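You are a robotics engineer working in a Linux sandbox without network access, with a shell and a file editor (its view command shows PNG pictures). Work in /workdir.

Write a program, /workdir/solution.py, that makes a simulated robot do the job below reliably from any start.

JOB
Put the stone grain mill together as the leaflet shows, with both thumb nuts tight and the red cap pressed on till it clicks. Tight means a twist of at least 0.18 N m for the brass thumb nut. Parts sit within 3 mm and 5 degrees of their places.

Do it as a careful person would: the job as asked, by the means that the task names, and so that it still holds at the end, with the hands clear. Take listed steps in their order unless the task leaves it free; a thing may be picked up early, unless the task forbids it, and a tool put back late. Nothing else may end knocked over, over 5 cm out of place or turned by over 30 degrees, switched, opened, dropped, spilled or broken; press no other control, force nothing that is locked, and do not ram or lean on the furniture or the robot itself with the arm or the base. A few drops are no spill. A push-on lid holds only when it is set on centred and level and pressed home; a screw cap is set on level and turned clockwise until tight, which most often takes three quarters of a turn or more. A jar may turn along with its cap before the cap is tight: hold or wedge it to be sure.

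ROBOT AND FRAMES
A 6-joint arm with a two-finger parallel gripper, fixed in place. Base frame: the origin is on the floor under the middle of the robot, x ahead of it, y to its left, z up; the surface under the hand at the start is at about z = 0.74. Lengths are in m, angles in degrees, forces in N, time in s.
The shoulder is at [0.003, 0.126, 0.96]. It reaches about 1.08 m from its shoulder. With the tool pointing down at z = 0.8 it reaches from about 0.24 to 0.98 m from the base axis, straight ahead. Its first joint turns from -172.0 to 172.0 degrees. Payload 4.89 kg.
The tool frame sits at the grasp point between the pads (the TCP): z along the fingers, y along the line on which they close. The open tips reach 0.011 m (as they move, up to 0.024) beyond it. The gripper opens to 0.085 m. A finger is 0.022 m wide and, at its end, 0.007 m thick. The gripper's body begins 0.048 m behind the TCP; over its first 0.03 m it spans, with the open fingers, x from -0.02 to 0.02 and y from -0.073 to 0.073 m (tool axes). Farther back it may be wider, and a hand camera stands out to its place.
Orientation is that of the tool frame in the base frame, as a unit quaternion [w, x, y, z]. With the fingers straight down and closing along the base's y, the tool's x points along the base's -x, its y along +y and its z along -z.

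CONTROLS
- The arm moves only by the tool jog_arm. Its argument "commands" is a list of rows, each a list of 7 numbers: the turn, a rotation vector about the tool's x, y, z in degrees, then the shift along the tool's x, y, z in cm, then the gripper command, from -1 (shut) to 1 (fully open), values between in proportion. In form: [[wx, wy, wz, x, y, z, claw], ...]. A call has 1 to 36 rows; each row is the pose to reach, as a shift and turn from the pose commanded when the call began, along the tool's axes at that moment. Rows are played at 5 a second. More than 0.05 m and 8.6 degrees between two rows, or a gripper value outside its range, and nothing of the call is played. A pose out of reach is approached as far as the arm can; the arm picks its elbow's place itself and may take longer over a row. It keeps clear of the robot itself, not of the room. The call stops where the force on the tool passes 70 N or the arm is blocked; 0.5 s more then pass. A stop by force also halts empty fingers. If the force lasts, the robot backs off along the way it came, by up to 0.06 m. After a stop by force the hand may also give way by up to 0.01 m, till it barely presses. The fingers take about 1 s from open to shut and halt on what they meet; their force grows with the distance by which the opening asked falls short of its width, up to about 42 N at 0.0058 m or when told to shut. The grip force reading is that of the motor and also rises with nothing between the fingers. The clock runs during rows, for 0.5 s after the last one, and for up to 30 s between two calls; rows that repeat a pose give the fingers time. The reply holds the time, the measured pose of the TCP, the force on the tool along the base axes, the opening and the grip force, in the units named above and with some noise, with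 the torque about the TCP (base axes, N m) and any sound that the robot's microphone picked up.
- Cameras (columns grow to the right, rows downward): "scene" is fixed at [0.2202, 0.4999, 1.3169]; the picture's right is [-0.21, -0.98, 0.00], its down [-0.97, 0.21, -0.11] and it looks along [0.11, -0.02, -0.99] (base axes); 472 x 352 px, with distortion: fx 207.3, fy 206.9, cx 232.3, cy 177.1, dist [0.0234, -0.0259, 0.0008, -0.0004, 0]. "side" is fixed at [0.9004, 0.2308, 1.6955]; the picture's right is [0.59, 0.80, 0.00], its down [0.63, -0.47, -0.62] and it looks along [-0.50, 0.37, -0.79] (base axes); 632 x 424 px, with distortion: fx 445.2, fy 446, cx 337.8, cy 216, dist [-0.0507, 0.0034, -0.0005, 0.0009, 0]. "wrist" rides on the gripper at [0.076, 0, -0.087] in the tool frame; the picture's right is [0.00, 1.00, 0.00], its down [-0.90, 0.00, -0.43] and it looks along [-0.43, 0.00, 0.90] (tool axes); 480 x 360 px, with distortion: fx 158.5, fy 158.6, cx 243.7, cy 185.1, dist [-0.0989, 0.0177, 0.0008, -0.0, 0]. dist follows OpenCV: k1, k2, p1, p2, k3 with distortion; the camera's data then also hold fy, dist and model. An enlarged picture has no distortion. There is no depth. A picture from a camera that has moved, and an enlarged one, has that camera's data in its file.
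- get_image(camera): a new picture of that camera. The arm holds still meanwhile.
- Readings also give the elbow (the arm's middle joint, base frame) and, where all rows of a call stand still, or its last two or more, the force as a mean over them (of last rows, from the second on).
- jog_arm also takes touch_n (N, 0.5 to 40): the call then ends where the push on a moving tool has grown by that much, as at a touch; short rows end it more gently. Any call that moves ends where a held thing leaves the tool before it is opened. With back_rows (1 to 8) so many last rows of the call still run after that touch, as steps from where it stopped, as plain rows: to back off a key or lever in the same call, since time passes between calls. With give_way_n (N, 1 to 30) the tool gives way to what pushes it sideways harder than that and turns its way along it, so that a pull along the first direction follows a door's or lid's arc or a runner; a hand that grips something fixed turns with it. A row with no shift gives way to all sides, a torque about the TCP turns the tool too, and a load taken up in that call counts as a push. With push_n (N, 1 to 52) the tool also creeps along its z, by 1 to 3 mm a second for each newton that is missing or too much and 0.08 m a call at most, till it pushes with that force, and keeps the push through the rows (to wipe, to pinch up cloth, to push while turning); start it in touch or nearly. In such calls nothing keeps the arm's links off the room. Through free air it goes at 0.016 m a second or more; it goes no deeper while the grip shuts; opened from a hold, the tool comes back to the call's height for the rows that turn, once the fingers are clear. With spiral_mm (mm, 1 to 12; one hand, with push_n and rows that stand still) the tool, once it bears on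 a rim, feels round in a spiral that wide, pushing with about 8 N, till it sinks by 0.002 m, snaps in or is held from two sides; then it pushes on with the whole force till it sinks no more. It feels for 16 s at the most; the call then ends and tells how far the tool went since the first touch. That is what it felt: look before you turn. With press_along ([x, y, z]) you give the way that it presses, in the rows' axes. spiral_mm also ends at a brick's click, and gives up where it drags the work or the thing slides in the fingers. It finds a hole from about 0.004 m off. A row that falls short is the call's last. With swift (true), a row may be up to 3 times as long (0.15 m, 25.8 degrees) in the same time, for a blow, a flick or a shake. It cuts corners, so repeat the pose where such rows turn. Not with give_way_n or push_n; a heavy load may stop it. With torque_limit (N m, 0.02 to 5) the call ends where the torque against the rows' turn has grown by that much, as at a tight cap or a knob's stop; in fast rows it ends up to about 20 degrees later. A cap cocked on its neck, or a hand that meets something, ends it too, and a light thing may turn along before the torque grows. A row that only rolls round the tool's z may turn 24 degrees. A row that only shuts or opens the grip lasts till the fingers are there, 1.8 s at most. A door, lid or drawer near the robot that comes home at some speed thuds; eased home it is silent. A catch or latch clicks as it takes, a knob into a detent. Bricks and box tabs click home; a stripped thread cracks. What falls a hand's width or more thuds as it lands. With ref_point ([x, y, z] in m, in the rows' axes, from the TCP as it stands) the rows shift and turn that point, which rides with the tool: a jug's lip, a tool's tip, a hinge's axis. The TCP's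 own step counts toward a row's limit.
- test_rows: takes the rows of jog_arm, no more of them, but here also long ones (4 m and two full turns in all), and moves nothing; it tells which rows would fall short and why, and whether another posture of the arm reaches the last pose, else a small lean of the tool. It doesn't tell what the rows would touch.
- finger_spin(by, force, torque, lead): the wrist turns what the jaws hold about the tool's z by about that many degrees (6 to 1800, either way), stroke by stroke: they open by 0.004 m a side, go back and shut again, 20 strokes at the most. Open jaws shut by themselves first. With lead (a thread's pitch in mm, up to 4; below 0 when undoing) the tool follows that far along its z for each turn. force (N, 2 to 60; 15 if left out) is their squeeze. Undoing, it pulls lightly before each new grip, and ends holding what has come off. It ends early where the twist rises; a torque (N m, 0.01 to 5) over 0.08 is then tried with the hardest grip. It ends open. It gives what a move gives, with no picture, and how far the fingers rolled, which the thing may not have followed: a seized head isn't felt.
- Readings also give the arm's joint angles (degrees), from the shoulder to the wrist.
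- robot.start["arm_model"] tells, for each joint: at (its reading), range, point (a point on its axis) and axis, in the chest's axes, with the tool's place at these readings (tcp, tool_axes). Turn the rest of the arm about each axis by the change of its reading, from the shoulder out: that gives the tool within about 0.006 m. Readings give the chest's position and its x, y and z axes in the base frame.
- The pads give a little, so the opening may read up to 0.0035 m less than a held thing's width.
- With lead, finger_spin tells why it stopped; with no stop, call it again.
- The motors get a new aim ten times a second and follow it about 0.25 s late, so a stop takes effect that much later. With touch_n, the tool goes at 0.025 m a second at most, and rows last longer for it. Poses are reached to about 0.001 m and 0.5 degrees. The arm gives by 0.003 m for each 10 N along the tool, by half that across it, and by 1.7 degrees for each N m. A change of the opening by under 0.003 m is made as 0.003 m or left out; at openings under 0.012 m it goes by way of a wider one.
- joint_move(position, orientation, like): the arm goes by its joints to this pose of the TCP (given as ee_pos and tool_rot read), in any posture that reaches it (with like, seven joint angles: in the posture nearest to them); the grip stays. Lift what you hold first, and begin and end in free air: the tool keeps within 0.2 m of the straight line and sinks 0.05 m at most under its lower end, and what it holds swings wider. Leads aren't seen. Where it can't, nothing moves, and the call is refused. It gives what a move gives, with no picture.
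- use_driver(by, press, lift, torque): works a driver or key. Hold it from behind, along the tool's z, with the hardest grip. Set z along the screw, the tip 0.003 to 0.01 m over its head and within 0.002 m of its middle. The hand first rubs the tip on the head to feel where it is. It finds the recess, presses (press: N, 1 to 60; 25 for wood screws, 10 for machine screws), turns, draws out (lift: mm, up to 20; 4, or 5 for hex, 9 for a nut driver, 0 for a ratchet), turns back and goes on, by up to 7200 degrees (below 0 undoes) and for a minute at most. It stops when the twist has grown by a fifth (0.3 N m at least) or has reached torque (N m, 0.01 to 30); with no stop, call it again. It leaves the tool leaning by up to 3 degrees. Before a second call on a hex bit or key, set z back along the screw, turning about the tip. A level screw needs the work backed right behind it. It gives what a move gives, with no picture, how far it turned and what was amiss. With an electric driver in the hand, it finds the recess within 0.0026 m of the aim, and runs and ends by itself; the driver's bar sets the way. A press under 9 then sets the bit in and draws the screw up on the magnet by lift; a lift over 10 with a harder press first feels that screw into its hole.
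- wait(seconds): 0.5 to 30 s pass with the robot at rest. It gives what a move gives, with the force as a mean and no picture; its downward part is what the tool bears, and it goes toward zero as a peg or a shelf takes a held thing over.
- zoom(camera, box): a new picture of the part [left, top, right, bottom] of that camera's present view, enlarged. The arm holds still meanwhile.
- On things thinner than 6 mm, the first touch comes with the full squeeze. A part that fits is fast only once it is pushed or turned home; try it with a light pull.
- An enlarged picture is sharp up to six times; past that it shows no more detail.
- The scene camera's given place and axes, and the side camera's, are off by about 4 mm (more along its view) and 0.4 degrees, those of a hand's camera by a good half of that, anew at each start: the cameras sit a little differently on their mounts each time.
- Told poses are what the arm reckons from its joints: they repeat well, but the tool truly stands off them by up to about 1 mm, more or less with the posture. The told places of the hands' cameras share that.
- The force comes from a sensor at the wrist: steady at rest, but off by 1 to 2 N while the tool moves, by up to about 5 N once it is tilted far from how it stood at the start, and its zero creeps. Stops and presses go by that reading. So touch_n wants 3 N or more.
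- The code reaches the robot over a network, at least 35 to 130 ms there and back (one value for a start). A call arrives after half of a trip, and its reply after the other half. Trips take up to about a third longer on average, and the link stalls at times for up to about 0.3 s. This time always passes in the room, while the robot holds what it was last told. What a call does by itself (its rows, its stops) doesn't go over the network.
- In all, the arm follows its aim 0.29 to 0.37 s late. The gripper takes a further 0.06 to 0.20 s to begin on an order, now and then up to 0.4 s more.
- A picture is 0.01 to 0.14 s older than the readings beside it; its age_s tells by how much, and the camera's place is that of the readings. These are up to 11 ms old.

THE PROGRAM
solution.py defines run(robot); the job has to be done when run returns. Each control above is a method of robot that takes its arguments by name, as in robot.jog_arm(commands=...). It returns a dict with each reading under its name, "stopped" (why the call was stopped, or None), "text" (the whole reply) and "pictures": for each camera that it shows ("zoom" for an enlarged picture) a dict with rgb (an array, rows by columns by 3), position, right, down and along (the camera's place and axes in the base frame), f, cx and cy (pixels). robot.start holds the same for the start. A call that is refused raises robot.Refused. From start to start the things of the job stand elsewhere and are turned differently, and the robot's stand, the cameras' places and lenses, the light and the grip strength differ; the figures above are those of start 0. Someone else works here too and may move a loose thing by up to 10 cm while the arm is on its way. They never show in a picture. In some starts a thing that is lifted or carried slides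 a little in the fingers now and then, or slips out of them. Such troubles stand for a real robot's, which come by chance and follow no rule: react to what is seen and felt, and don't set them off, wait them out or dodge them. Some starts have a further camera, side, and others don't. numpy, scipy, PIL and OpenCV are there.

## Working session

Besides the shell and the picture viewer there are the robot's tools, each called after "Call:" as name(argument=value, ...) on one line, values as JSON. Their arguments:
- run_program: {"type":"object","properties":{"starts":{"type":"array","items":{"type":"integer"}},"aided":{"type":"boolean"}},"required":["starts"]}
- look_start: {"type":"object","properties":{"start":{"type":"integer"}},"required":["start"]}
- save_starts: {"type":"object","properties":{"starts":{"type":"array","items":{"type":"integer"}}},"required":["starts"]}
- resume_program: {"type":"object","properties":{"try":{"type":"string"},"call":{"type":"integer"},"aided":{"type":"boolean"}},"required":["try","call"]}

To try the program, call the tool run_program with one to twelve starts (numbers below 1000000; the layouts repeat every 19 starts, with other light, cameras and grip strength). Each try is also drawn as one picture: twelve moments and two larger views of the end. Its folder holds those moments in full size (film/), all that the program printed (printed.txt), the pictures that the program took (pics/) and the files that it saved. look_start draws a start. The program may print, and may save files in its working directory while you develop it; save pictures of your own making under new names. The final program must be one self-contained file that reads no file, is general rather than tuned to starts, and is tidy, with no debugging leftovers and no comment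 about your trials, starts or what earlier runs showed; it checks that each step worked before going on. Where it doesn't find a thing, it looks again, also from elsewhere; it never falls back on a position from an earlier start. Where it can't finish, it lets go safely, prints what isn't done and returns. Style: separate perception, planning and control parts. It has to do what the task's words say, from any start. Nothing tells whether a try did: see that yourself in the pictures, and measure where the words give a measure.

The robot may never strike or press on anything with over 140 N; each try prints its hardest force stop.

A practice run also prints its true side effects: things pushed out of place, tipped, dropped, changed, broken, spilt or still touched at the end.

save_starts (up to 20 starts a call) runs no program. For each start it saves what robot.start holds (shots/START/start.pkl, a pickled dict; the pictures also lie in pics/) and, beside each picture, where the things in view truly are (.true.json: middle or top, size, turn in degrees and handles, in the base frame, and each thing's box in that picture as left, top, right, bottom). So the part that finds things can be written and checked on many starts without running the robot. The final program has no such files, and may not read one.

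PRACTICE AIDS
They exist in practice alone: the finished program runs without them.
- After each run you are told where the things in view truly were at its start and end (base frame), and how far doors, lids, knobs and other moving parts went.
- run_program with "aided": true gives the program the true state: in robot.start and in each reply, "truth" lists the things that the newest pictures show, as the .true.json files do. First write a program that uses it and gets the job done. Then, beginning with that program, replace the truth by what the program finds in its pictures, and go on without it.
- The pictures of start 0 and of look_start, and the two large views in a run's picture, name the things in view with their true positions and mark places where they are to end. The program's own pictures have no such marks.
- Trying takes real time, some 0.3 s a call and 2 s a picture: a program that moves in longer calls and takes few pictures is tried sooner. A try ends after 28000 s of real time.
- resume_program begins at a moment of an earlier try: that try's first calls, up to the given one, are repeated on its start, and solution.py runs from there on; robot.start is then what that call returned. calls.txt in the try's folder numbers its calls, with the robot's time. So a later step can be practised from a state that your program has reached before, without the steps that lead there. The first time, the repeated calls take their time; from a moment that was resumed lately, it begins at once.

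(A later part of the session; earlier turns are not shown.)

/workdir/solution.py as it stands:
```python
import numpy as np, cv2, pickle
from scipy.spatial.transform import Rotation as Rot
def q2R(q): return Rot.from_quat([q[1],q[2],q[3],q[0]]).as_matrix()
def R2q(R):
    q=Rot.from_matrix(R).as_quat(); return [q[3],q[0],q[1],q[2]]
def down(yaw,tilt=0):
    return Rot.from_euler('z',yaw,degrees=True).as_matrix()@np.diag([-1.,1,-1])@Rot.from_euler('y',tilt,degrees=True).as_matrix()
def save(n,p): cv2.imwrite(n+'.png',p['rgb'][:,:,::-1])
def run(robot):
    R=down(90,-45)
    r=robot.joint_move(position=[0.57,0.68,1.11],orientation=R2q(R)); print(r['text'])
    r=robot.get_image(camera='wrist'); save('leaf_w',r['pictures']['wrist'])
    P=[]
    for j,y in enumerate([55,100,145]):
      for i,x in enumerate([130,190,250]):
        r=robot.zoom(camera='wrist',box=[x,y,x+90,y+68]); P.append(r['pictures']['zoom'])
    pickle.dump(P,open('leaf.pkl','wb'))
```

```bash
cd /workdir; python3 -c "
import cv2,pickle,numpy as np
P=pickle.load(open('runs/003_start0/leaf.pkl','rb'))
for p in P: print(p['rgb'].shape,p['f'],p['cx'],p['cy'],p['along'])
# mosaic in the camera's image plane
F=P[4]['f']*1.25
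W,H=1700,1150
out=np.zeros((H,W,3),np.float32);wt=np.zeros((H,W,1),np.float32)
c=P[4]; ctr=(c['right']*(240-c['cx'])+c['down']*(180-c['cy']))/c['f']+c['along']
ctr/=np.linalg.norm(ctr)
Z=ctr; X=-c['right']; X=X-Z*(X@Z); X/=np.linalg.norm(X); Y=np.cross(Z,X)
u,v=np.meshgrid(np.arange(W)-W/2,np.arange(H)-H/2)
D=u[...,None]/F*X+v[...,None]/F*Y+Z
for p in P:
    z=D@p['along'];x=(D@p['right']/z*p['f']+p['cx']).astype('f4');y=(D@p['down']/z*p['f']+p['cy']).astype('f4')
    h,w=p['rgb'].shape[:2]
    m=np.clip(np.minimum(np.minimum(x,w-1-x),np.minimum(y,h-1-y)),0,None)[...,None]**3
    out+=m*cv2.remap(p['rgb'],x,y,cv2.INTER_CUBIC);wt+=m
cv2.imwrite('m1.png',np.clip(1.25*(out/np.maximum(wt,1e-6))[:,:,::-1],0,255))
"
```

```text
(358, 480, 3) 683.9 567.6 631.1 [ 5.000e-04  9.418e-01 -3.360e-01]
(358, 480, 3) 728.0 283.9 648.2 [ 6.000e-04  9.419e-01 -3.357e-01]
(358, 480, 3) 697.8 -9.4 636.1 [ 7.000e-04  9.420e-01 -3.355e-01]
(358, 480, 3) 754.2 590.2 439.8 [ 8.000e-04  9.421e-01 -3.353e-01]
(358, 480, 3) 794.1 286.0 444.1 [ 8.000e-04  9.421e-01 -3.353e-01]
(358, 480, 3) 768.1 -24.9 441.3 [ 9.000e-04  9.421e-01 -3.352e-01]
(358, 480, 3) 785.1 597.4 212.0 [ 9.000e-04  9.421e-01 -3.351e-01]
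(358, 480, 3) 821.8 286.6 211.7 [ 9.000e-04  9.422e-01 -3.351e-01]
(358, 480, 3) 801.6 -30.6 211.9 [ 0.001   0.9422 -0.3351][ WARN:0@0.603] global loadsave.cpp:1063 imwrite_ Unsupported depth image for selected encoder is fallbacked to CV_8U.
```

View /workdir/m1.png

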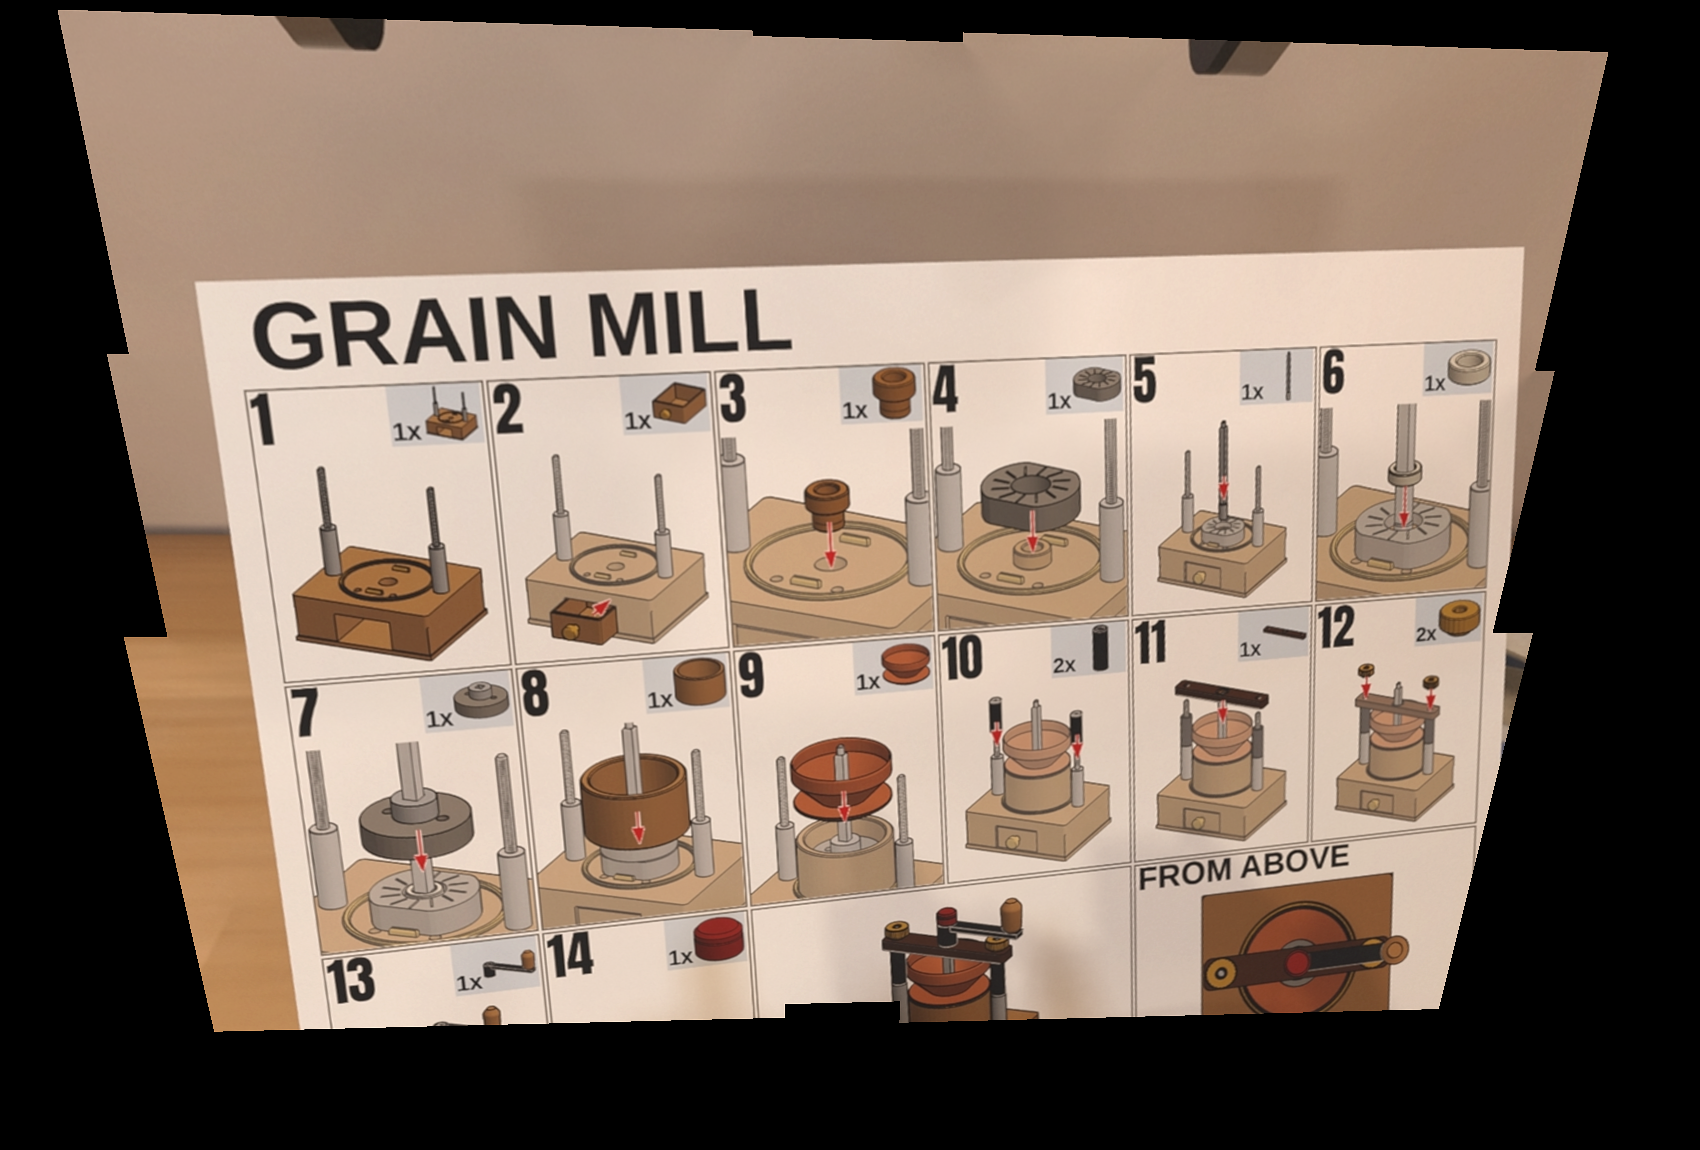

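```bash
mkdir -p /workdir/dev; cd /workdir; cat > dev/base.py <<'EOF'
import numpy as np, cv2, pickle, json, time
from scipy.spatial.transform import Rotation as Rot
np.set_printoptions(precision=4, suppress=True, linewidth=200)
def q2R(q): return Rot.from_quat([q[1],q[2],q[3],q[0]]).as_matrix()
def R2q(R):
    q=Rot.from_matrix(R).as_quat(); return [q[3],q[0],q[1],q[2]]
def rz(a): return Rot.from_euler('z',a,degrees=True).as_matrix()
def down(yaw,tilt=0):
    return rz(yaw)@np.diag([-1.,1,-1])@Rot.from_euler('y',tilt,degrees=True).as_matrix()
def save(n,p): cv2.imwrite(n+'.png',p['rgb'][:,:,::-1])
CAM=np.array([0.076,0,-0.087])
def project(p,X):
    X=np.atleast_2d(X)-p['position']
    z=X@p['along'];x=X@p['right']/z;y=X@p['down']/z
    if 'dist' in p:
        k1,k2,p1,p2,k3=p['dist'];r2=x*x+y*y;f=1+k1*r2+k2*r2*r2+k3*r2**3
        x,y=x*f+2*p1*x*y+p2*(r2+2*x*x),y*f+p1*(r2+2*y*y)+2*p2*x*y
    return np.c_[x*p['f']+p['cx'],y*p.get('fy',p['f'])+p['cy']]
def zoom_at(robot,r,X,rad):
    w=robot.start['pictures']['wrist']
    R=q2R(r['tool_rot']);R0=q2R(robot.start['tool_rot'])
    T=R@R0.T
    p=dict(w);p['position']=np.array(r['ee_pos'])+T@(w['position']-robot.start['ee_pos'])
    for k in ('right','down','along'): p[k]=T@w[k]
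    c=project(p,X)[0]; d=(np.array(X)-p['position'])@p['along']
    h=max(rad/d*p['f'],30)
    return robot.zoom(camera='wrist',box=[int(max(0,c[0]-h*4/3)),int(max(0,c[1]-h)),int(min(480,c[0]+h*4/3)),int(min(360,c[1]+h))])
def things(r):
    t=r['truth']
    if isinstance(t,dict): t=t['things']
    return t
EOF
cat > dev/x1.py <<'EOF'
def run(robot):
    T=things(robot.start); print(T[:2], len(T))
    R=down(90,-45)
    r=robot.joint_move(position=[0.57,0.72,1.06],orientation=R2q(R))
    P=[]
    for j,y in enumerate([10,60,110,160]):
      for i,x in enumerate([110,170,230,290]):
        r=robot.zoom(camera='wrist',box=[x,y,x+84,y+63]); P.append(r['pictures']['zoom'])
    pickle.dump(P,open('leaf.pkl','wb'))
    r=robot.joint_move(position=[0.45,0.55,1.12],orientation=R2q(down(90)))
    Q={}
    for i,t in enumerate(T):
        c=np.array(t['centre']); rad=max(t['size'])*0.6+0.005
        for k,(yaw,tilt,dist) in enumerate([(90,25,0.26),(90,-25,0.26)]):
            R=down(yaw,tilt)
            if t['name'] in('beech mill stand','steel spindle'): dist+=0.08
            al=R@np.array([-0.43,0,0.9])
            pos=c-al*dist-R@CAM
            if pos[2]<0.98: 
                dist+=(0.98-pos[2])/-al[2]; pos=c-al*dist-R@CAM
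            try: r=robot.joint_move(position=list(pos),orientation=R2q(R))
            except robot.Refused as e: print(t['name'],e); continue
            z=zoom_at(robot,r,c,rad)
            Q[(t['name'],i,k)]=z['pictures']['zoom']
    pickle.dump(Q,open('parts.pkl','wb'))
EOF
cat dev/base.py dev/x1.py > solution.py
```

```text
(no output)
```

Call:
run_program(starts=[0], aided=true)

```text
start 0: the program ran to its end; ended at 71 s after 78 calls; force stops 0; side effects: none; picture: runs/004_start0/film.png
truly, at the start (base frame, m): beech mill stand middle [0.369, 0.494, 0.851], turned 177.0 degrees; bronze bush middle [0.223, 0.62, 0.765], turned -113.0 degrees; flat-sided bed stone middle [-0.025, 0.505, 0.762], turned 0.0 degrees; steel spindle middle [-0.008, 0.62, 0.84], turned 0.0 degrees; white spacer ring middle [0.017, 0.368, 0.756], turned 167.0 degrees; round runner stone middle [0.09, 0.505, 0.768], turned 0.0 degrees; beech casing middle [0.52, 0.595, 0.781], turned 0.0 degrees; copper hopper middle [0.691, 0.593, 0.778], turned -80.0 degrees; dark bridge bar middle [0.547, 0.341, 0.758], turned 179.0 degrees; black crank middle [0.094, 0.62, 0.789], turned 0.0 degrees; flour catcher middle [0.216, 0.361, 0.77], turned 179.0 degrees; black sleeve middle [0.308, 0.382, 0.777], turned 83.0 degrees; black sleeve middle [0.388, 0.593, 0.777], turned 47.0 degrees; brass thumb nut middle [0.351, 0.353, 0.759], turned 159.0 degrees; brass thumb nut middle [0.604, 0.499, 0.759], turned 165.0 degrees; red spindle cap middle [0.511, 0.4, 0.759], turned -58.0 degrees
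truly, at the end (base frame, m): beech mill stand middle [0.369, 0.494, 0.851], turned 177.0 degrees; bronze bush middle [0.223, 0.62, 0.765], turned -113.0 degrees; flat-sided bed stone middle [-0.025, 0.505, 0.762], turned 0.0 degrees; steel spindle middle [-0.008, 0.62, 0.84], turned 0.0 degrees; white spacer ring middle [0.017, 0.368, 0.756], turned 167.0 degrees; round runner stone middle [0.09, 0.505, 0.768], turned 0.0 degrees; beech casing middle [0.52, 0.595, 0.781], turned 0.0 degrees; copper hopper middle [0.691, 0.593, 0.778], turned -80.0 degrees; dark bridge bar middle [0.547, 0.341, 0.758], turned 179.0 degrees; black crank middle [0.094, 0.62, 0.789], turned 0.0 degrees; flour catcher middle [0.216, 0.361, 0.77], turned 179.0 degrees; black sleeve middle [0.308, 0.382, 0.777], turned 83.0 degrees; black sleeve middle [0.388, 0.593, 0.777], turned 47.0 degrees; brass thumb nut middle [0.351, 0.353, 0.759], turned 159.0 degrees; brass thumb nut middle [0.604, 0.499, 0.759], turned 165.0 degrees; red spindle cap middle [0.511, 0.4, 0.759], turned -58.0 degrees
[{'name': 'beech mill stand', 'centre': [0.369, 0.494, 0.851], 'size': [0.17, 0.14, 0.198], 'yaw': 177.0, 'tilt': 0, 'foot_top_z': [0.752, 0.95]}, {'name': 'bronze bush', 'centre': [0.223, 0.62, 0.765], 'size': [0.028, 0.028, 0.026], 'yaw': -113.0, 'tilt': 0, 'foot_top_z': [0.752, 0.778]}] 16
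flat-sided bed stone it found no way there; nothing moved
white spacer ring it found no way there; nothing moved
copper hopper it found no way there; nothing moved
flour catcher it found no way there; nothing moved
```

```bash
cd /workdir; cat > dev/mosaic.py <<'EOF'
import cv2,pickle,numpy as np,sys
P=pickle.load(open(sys.argv[1],'rb'))
c=P[5]
F=900
W,H=2000,1500
out=np.zeros((H,W,3),np.float32);wt=np.zeros((H,W,1),np.float32)
Z=np.array([-0.1,0.85,-0.5]);Z/=np.linalg.norm(Z); X=np.array([1,0.12,0]); X=X-Z*(X@Z); X/=np.linalg.norm(X); Y=np.cross(Z,X)
u,v=np.meshgrid(np.arange(W)-W/2-100,np.arange(H)-H/2)
D=u[...,None]/F*X+v[...,None]/F*Y+Z
for p in P:
    z=D@p['along'];x=(D@p['right']/z*p['f']+p['cx']).astype('f4');y=(D@p['down']/z*p['f']+p['cy']).astype('f4')
    h,w=p['rgb'].shape[:2]
    m=np.clip(np.minimum(np.minimum(x,w-1-x),np.minimum(y,h-1-y)),0,None)[...,None]**3
    out+=m*cv2.remap(p['rgb'],x,y,cv2.INTER_CUBIC);wt+=m
cv2.imwrite('m1.png',np.clip(1.25*(out/np.maximum(wt,1e-6))[:,:,::-1],0,255).astype('u1'))
EOF
python3 dev/mosaic.py runs/004_start0/leaf.pkl
cat > dev/sheet.py <<'EOF'
import cv2,numpy as np
def sheet(ims,name,cols=4,size=(480,360),labels=None):
    o=[]
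    for i,im in enumerate(ims):
        s=min(size[0]/im.shape[1],size[1]/im.shape[0])
        a=cv2.resize(np.ascontiguousarray(im),None,fx=s,fy=s,interpolation=cv2.INTER_CUBIC if s>1 else cv2.INTER_AREA)
        if a.ndim==2: a=cv2.cvtColor(a,cv2.COLOR_GRAY2RGB)
        b=np.zeros((size[1],size[0],3),'u1');b[:a.shape[0],:a.shape[1]]=a[:size[1],:size[0]]
        if labels: cv2.putText(b,str(labels[i]),(3,14),0,0.45,(0,255,255),1,cv2.LINE_AA)
        o.append(b)
    while len(o)%cols:o.append(o[0]*0)
    cv2.imwrite(name,np.vstack([np.hstack(o[i:i+cols]) for i in range(0,len(o),cols)])[:,:,::-1])
EOF
python3 -c "
import sys;sys.path.insert(0,'dev')
from sheet import *
import pickle
Q=pickle.load(open('runs/004_start0/parts.pkl','rb'))
K=list(Q)
sheet([Q[k]['rgb'] for k in K[:12]],'m2.png',labels=K[:12])
sheet([Q[k]['rgb'] for k in K[12:]],'m3.png',labels=K[12:])
"
```

```text
(no output)
```

View /workdir/m1.png

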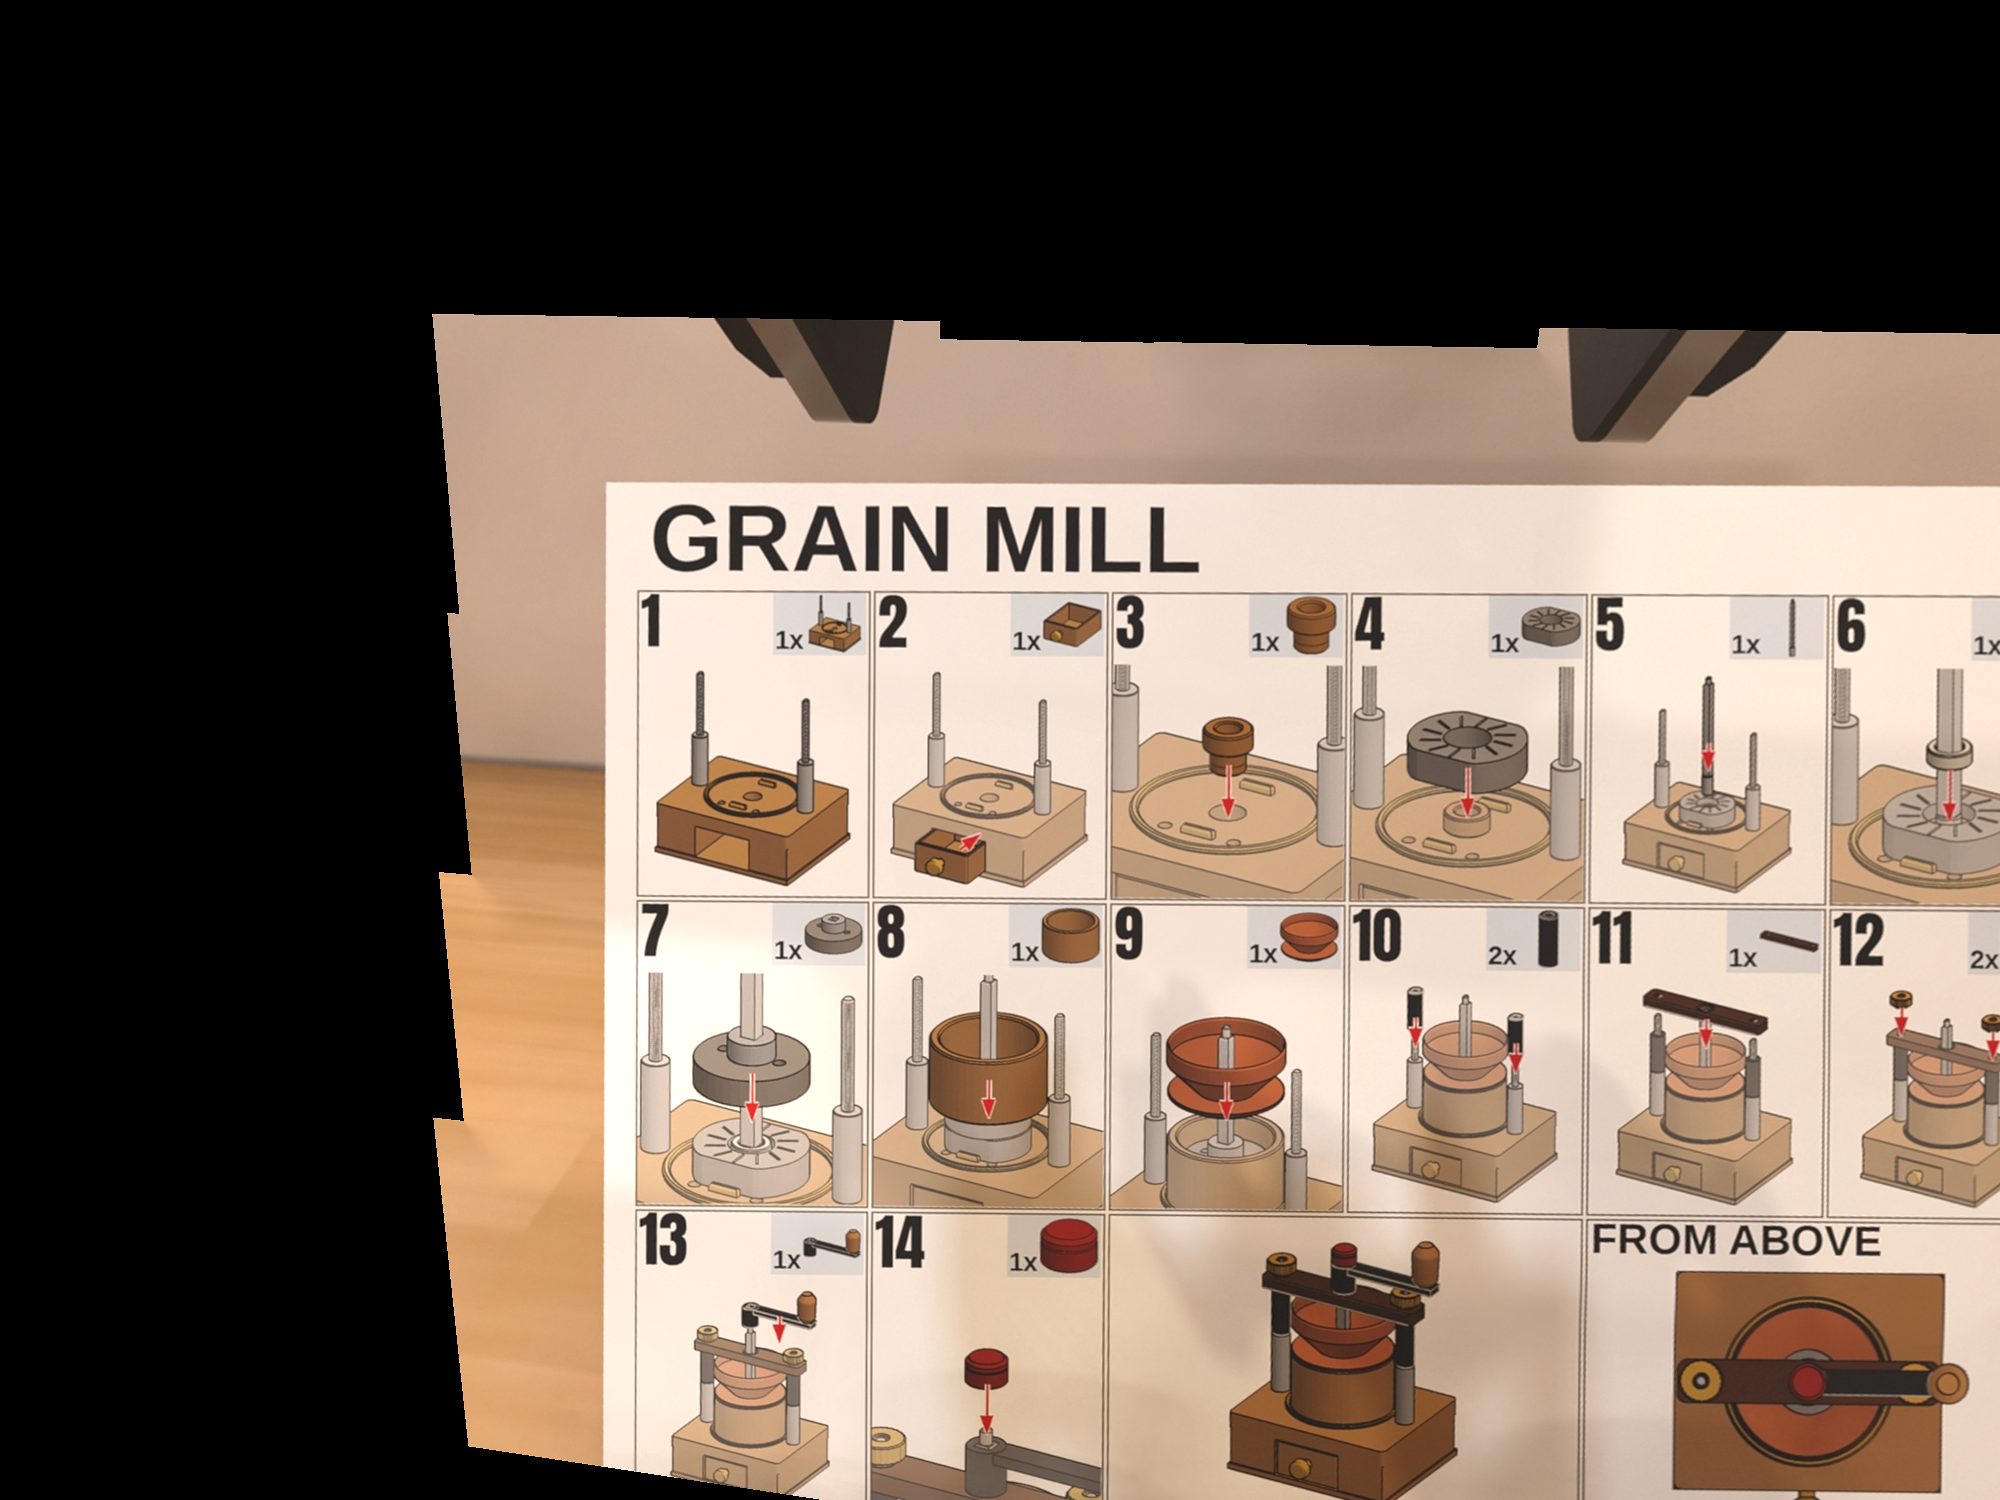

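View /workdir/m2.png

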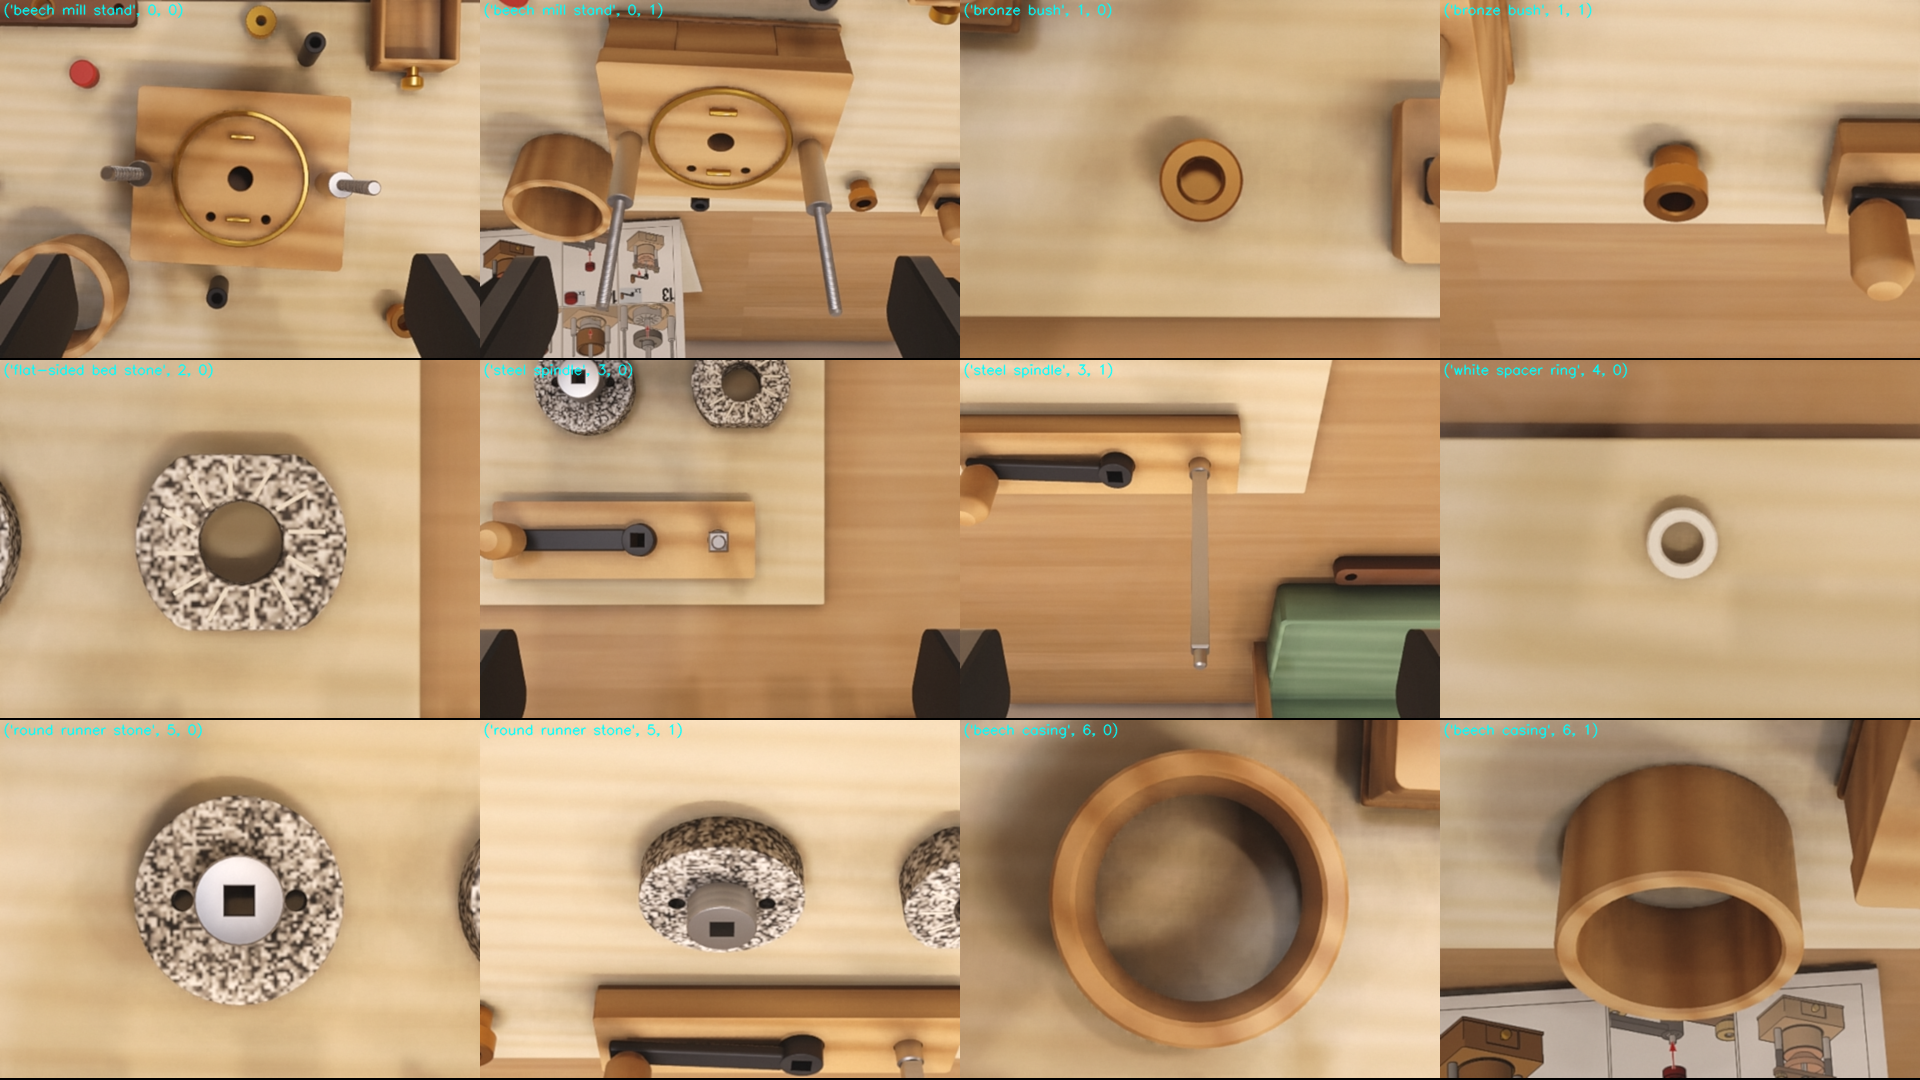

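View /workdir/m3.png

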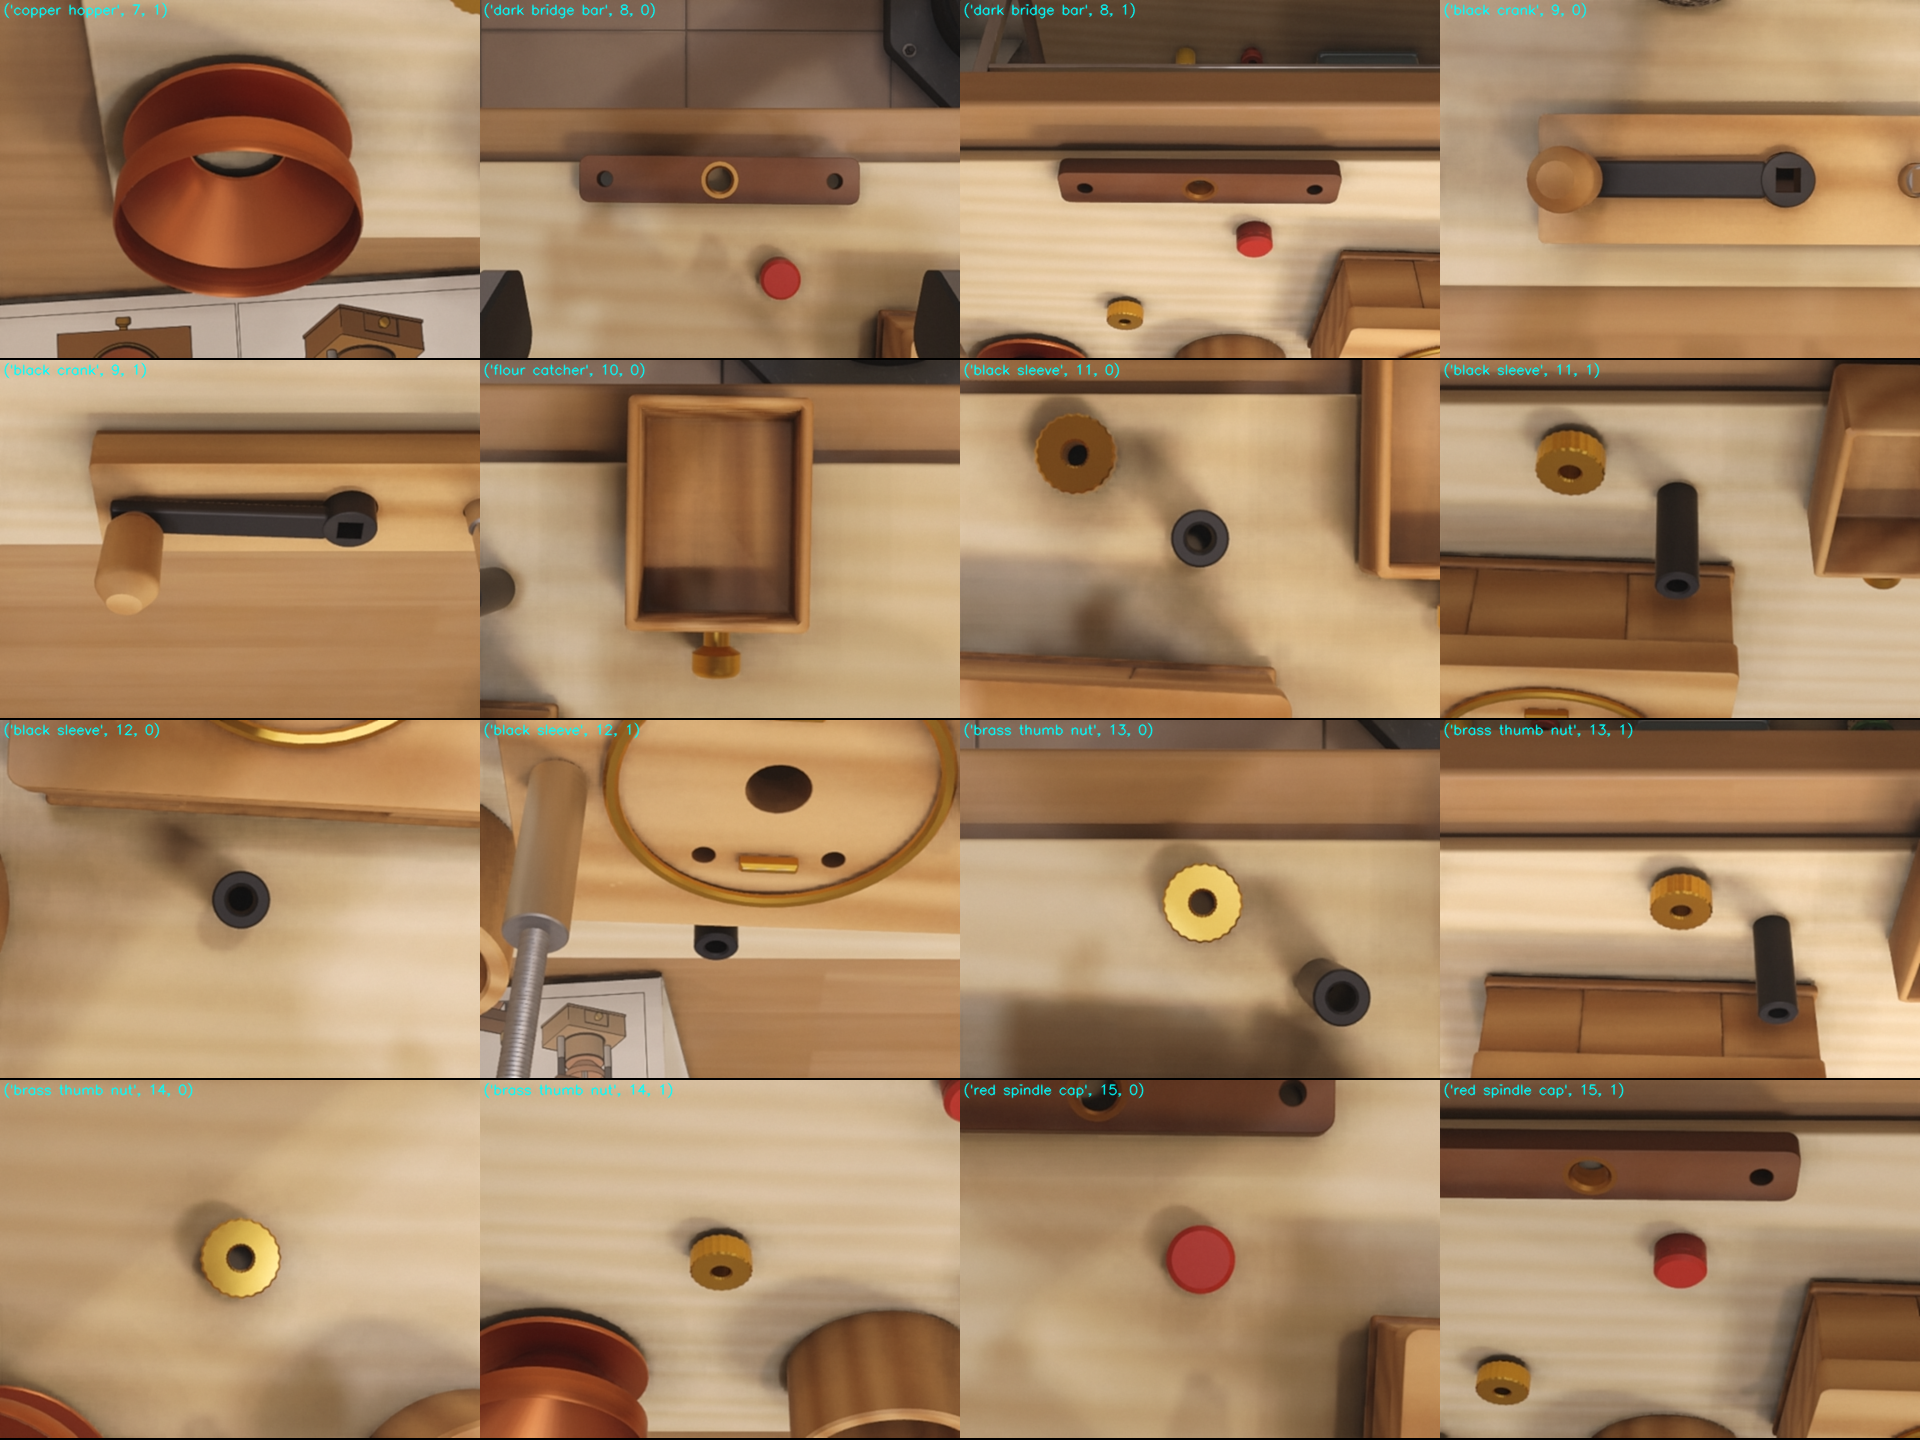

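```bash
cd /workdir; cat > dev/x2.py <<'EOF'
def goto(robot,r,pos,R,g=1,hold=2,**kw):
    for it in range(5):
        p0=np.array(r['ee_pos']);R0=q2R(r['tool_rot'])
        d=R0.T@(np.array(pos)-p0);w=Rot.from_matrix(R0.T@R).as_rotvec(degrees=True)
        n=int(max(np.linalg.norm(d)/0.045,np.linalg.norm(w)/8))+1
        m=min(n,33)
        rows=[list(w*k/n)+list(d*100*k/n)+[g] for k in range(1,m+1)]
        r=robot.jog_arm(commands=rows+rows[-1:]*hold,**kw)
        if m==n: break
    return r
def run(robot):
    t0=time.time()
    r=robot.start; P=[]
    r=goto(robot,r,[r['ee_pos'][0],r['ee_pos'][1],1.12],q2R(r['tool_rot']))
    r=goto(robot,r,[0.38,0.56,1.2],down(90))
    z=robot.get_image(camera='wrist');P.append(dict(z['pictures']['wrist'],ee=z['ee_pos'],q=z['tool_rot']))
    T={}
    for t in things(robot.start)+things(z): T[(t['name'],tuple(t['centre']))]=t
    sp=[t for t in T.values() if t['name']=='steel spindle'][0]['centre']
    for dx in (0.08,0.28,0.48,0.68):
        r=goto(robot,r,[sp[0]+dx,sp[1]-0.13+0.05-(0.08 if dx>0.6 else 0),1.07],down(90))
        z=robot.zoom(camera='wrist',box=[120,30,360,210]);P.append(dict(z['pictures']['zoom'],ee=z['ee_pos'],q=z['tool_rot']))
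        print(r['stopped'],r['ee_pos'],r['joint angles'])
    pickle.dump(dict(P=P,T=list(T.values()),T2=things(z),start={k:v for k,v in robot.start.items()}),open('survey.pkl','wb'))
    print('real',time.time()-t0)
EOF
cat dev/base.py dev/x2.py > solution.py; python3 - <<'EOF'
import re,numpy as np
s=None
for l in open('all_truth.txt'):
    if l.startswith('START'): s=l.split()[1]; continue
    m=re.match(r'\s+(.*?) \[(.*?),(.*?),',l)
    d=np.hypot(float(m[2])-0.06,float(m[3]))
    if d>0.86 or d<0.37: print(s,m[1],m[2],m[3],round(d,3),end=' | ')
EOF
```

```text
0 copper hopper 0.691  0.593 0.866 | 1 beech casing 0.62  0.695 0.893 | 1 brass thumb nut 0.777  0.532 0.893 | 1 copper hopper 0.756  0.677 0.971 | 2 copper hopper 0.711  0.57 0.865 | 3 beech casing 0.495  0.768 0.883 | 3 copper hopper 0.665  0.745 0.96 | 4 beech casing 0.683  0.616 0.876 | 4 copper hopper 0.85  0.622 1.005 | 5 copper hopper 0.791  0.606 0.95 | 6 black sleeve 0.882  0.29 0.872 | 6 brass thumb nut 0.802  0.56 0.93 | 6 copper hopper 0.905  0.539 1.002 | 6 dark bridge bar 0.911  0.431 0.954 | 6 white spacer ring 0.159  0.334 0.348 | 7 flat-sided bed stone 0.058  0.327 0.327 | 7 flour catcher 0.185  0.345 0.367 | 7 white spacer ring -0.025  0.351 0.361 | 8 copper hopper 0.692  0.662 0.915 | 9 beech casing 0.57  0.745 0.903 | 9 black sleeve 0.475  0.773 0.877 | 9 brass thumb nut 0.727  0.585 0.887 | 9 copper hopper 0.759  0.748 1.024 | 10 beech casing 0.688  0.748 0.977 | 10 black sleeve 0.847  0.489 0.927 | 10 copper hopper 0.854  0.695 1.055 | 10 dark bridge bar 0.705  0.659 0.922 | 11 black sleeve 0.851  0.462 0.916 | 11 brass thumb nut 0.645  0.682 0.899 | 11 copper hopper 0.844  0.694 1.047 | 11 dark bridge bar 0.74  0.585 0.897 | 12 beech casing 0.532  0.726 0.866 | 12 copper hopper 0.692  0.715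 0.954 | 13 flour catcher 0.158  0.341 0.355 | 13 white spacer ring 0.049  0.366 0.366 | 14 brass thumb nut 0.602  0.67 0.862 | 14 copper hopper 0.714  0.72 0.973 | 15 copper hopper 0.737  0.63 0.925 | 16 copper hopper 0.715  0.645 0.919 | 17 copper hopper 0.685  0.729 0.96 | 18 beech casing 0.57  0.745 0.903 | 18 black sleeve 0.626  0.671 0.878 | 18 brass thumb nut 0.754  0.635 0.941 | 18 brass thumb nut 0.763  0.588 0.916 | 18 copper hopper 0.718  0.76 1.005 | 18 dark bridge bar 0.64  0.635 0.86 | 
```

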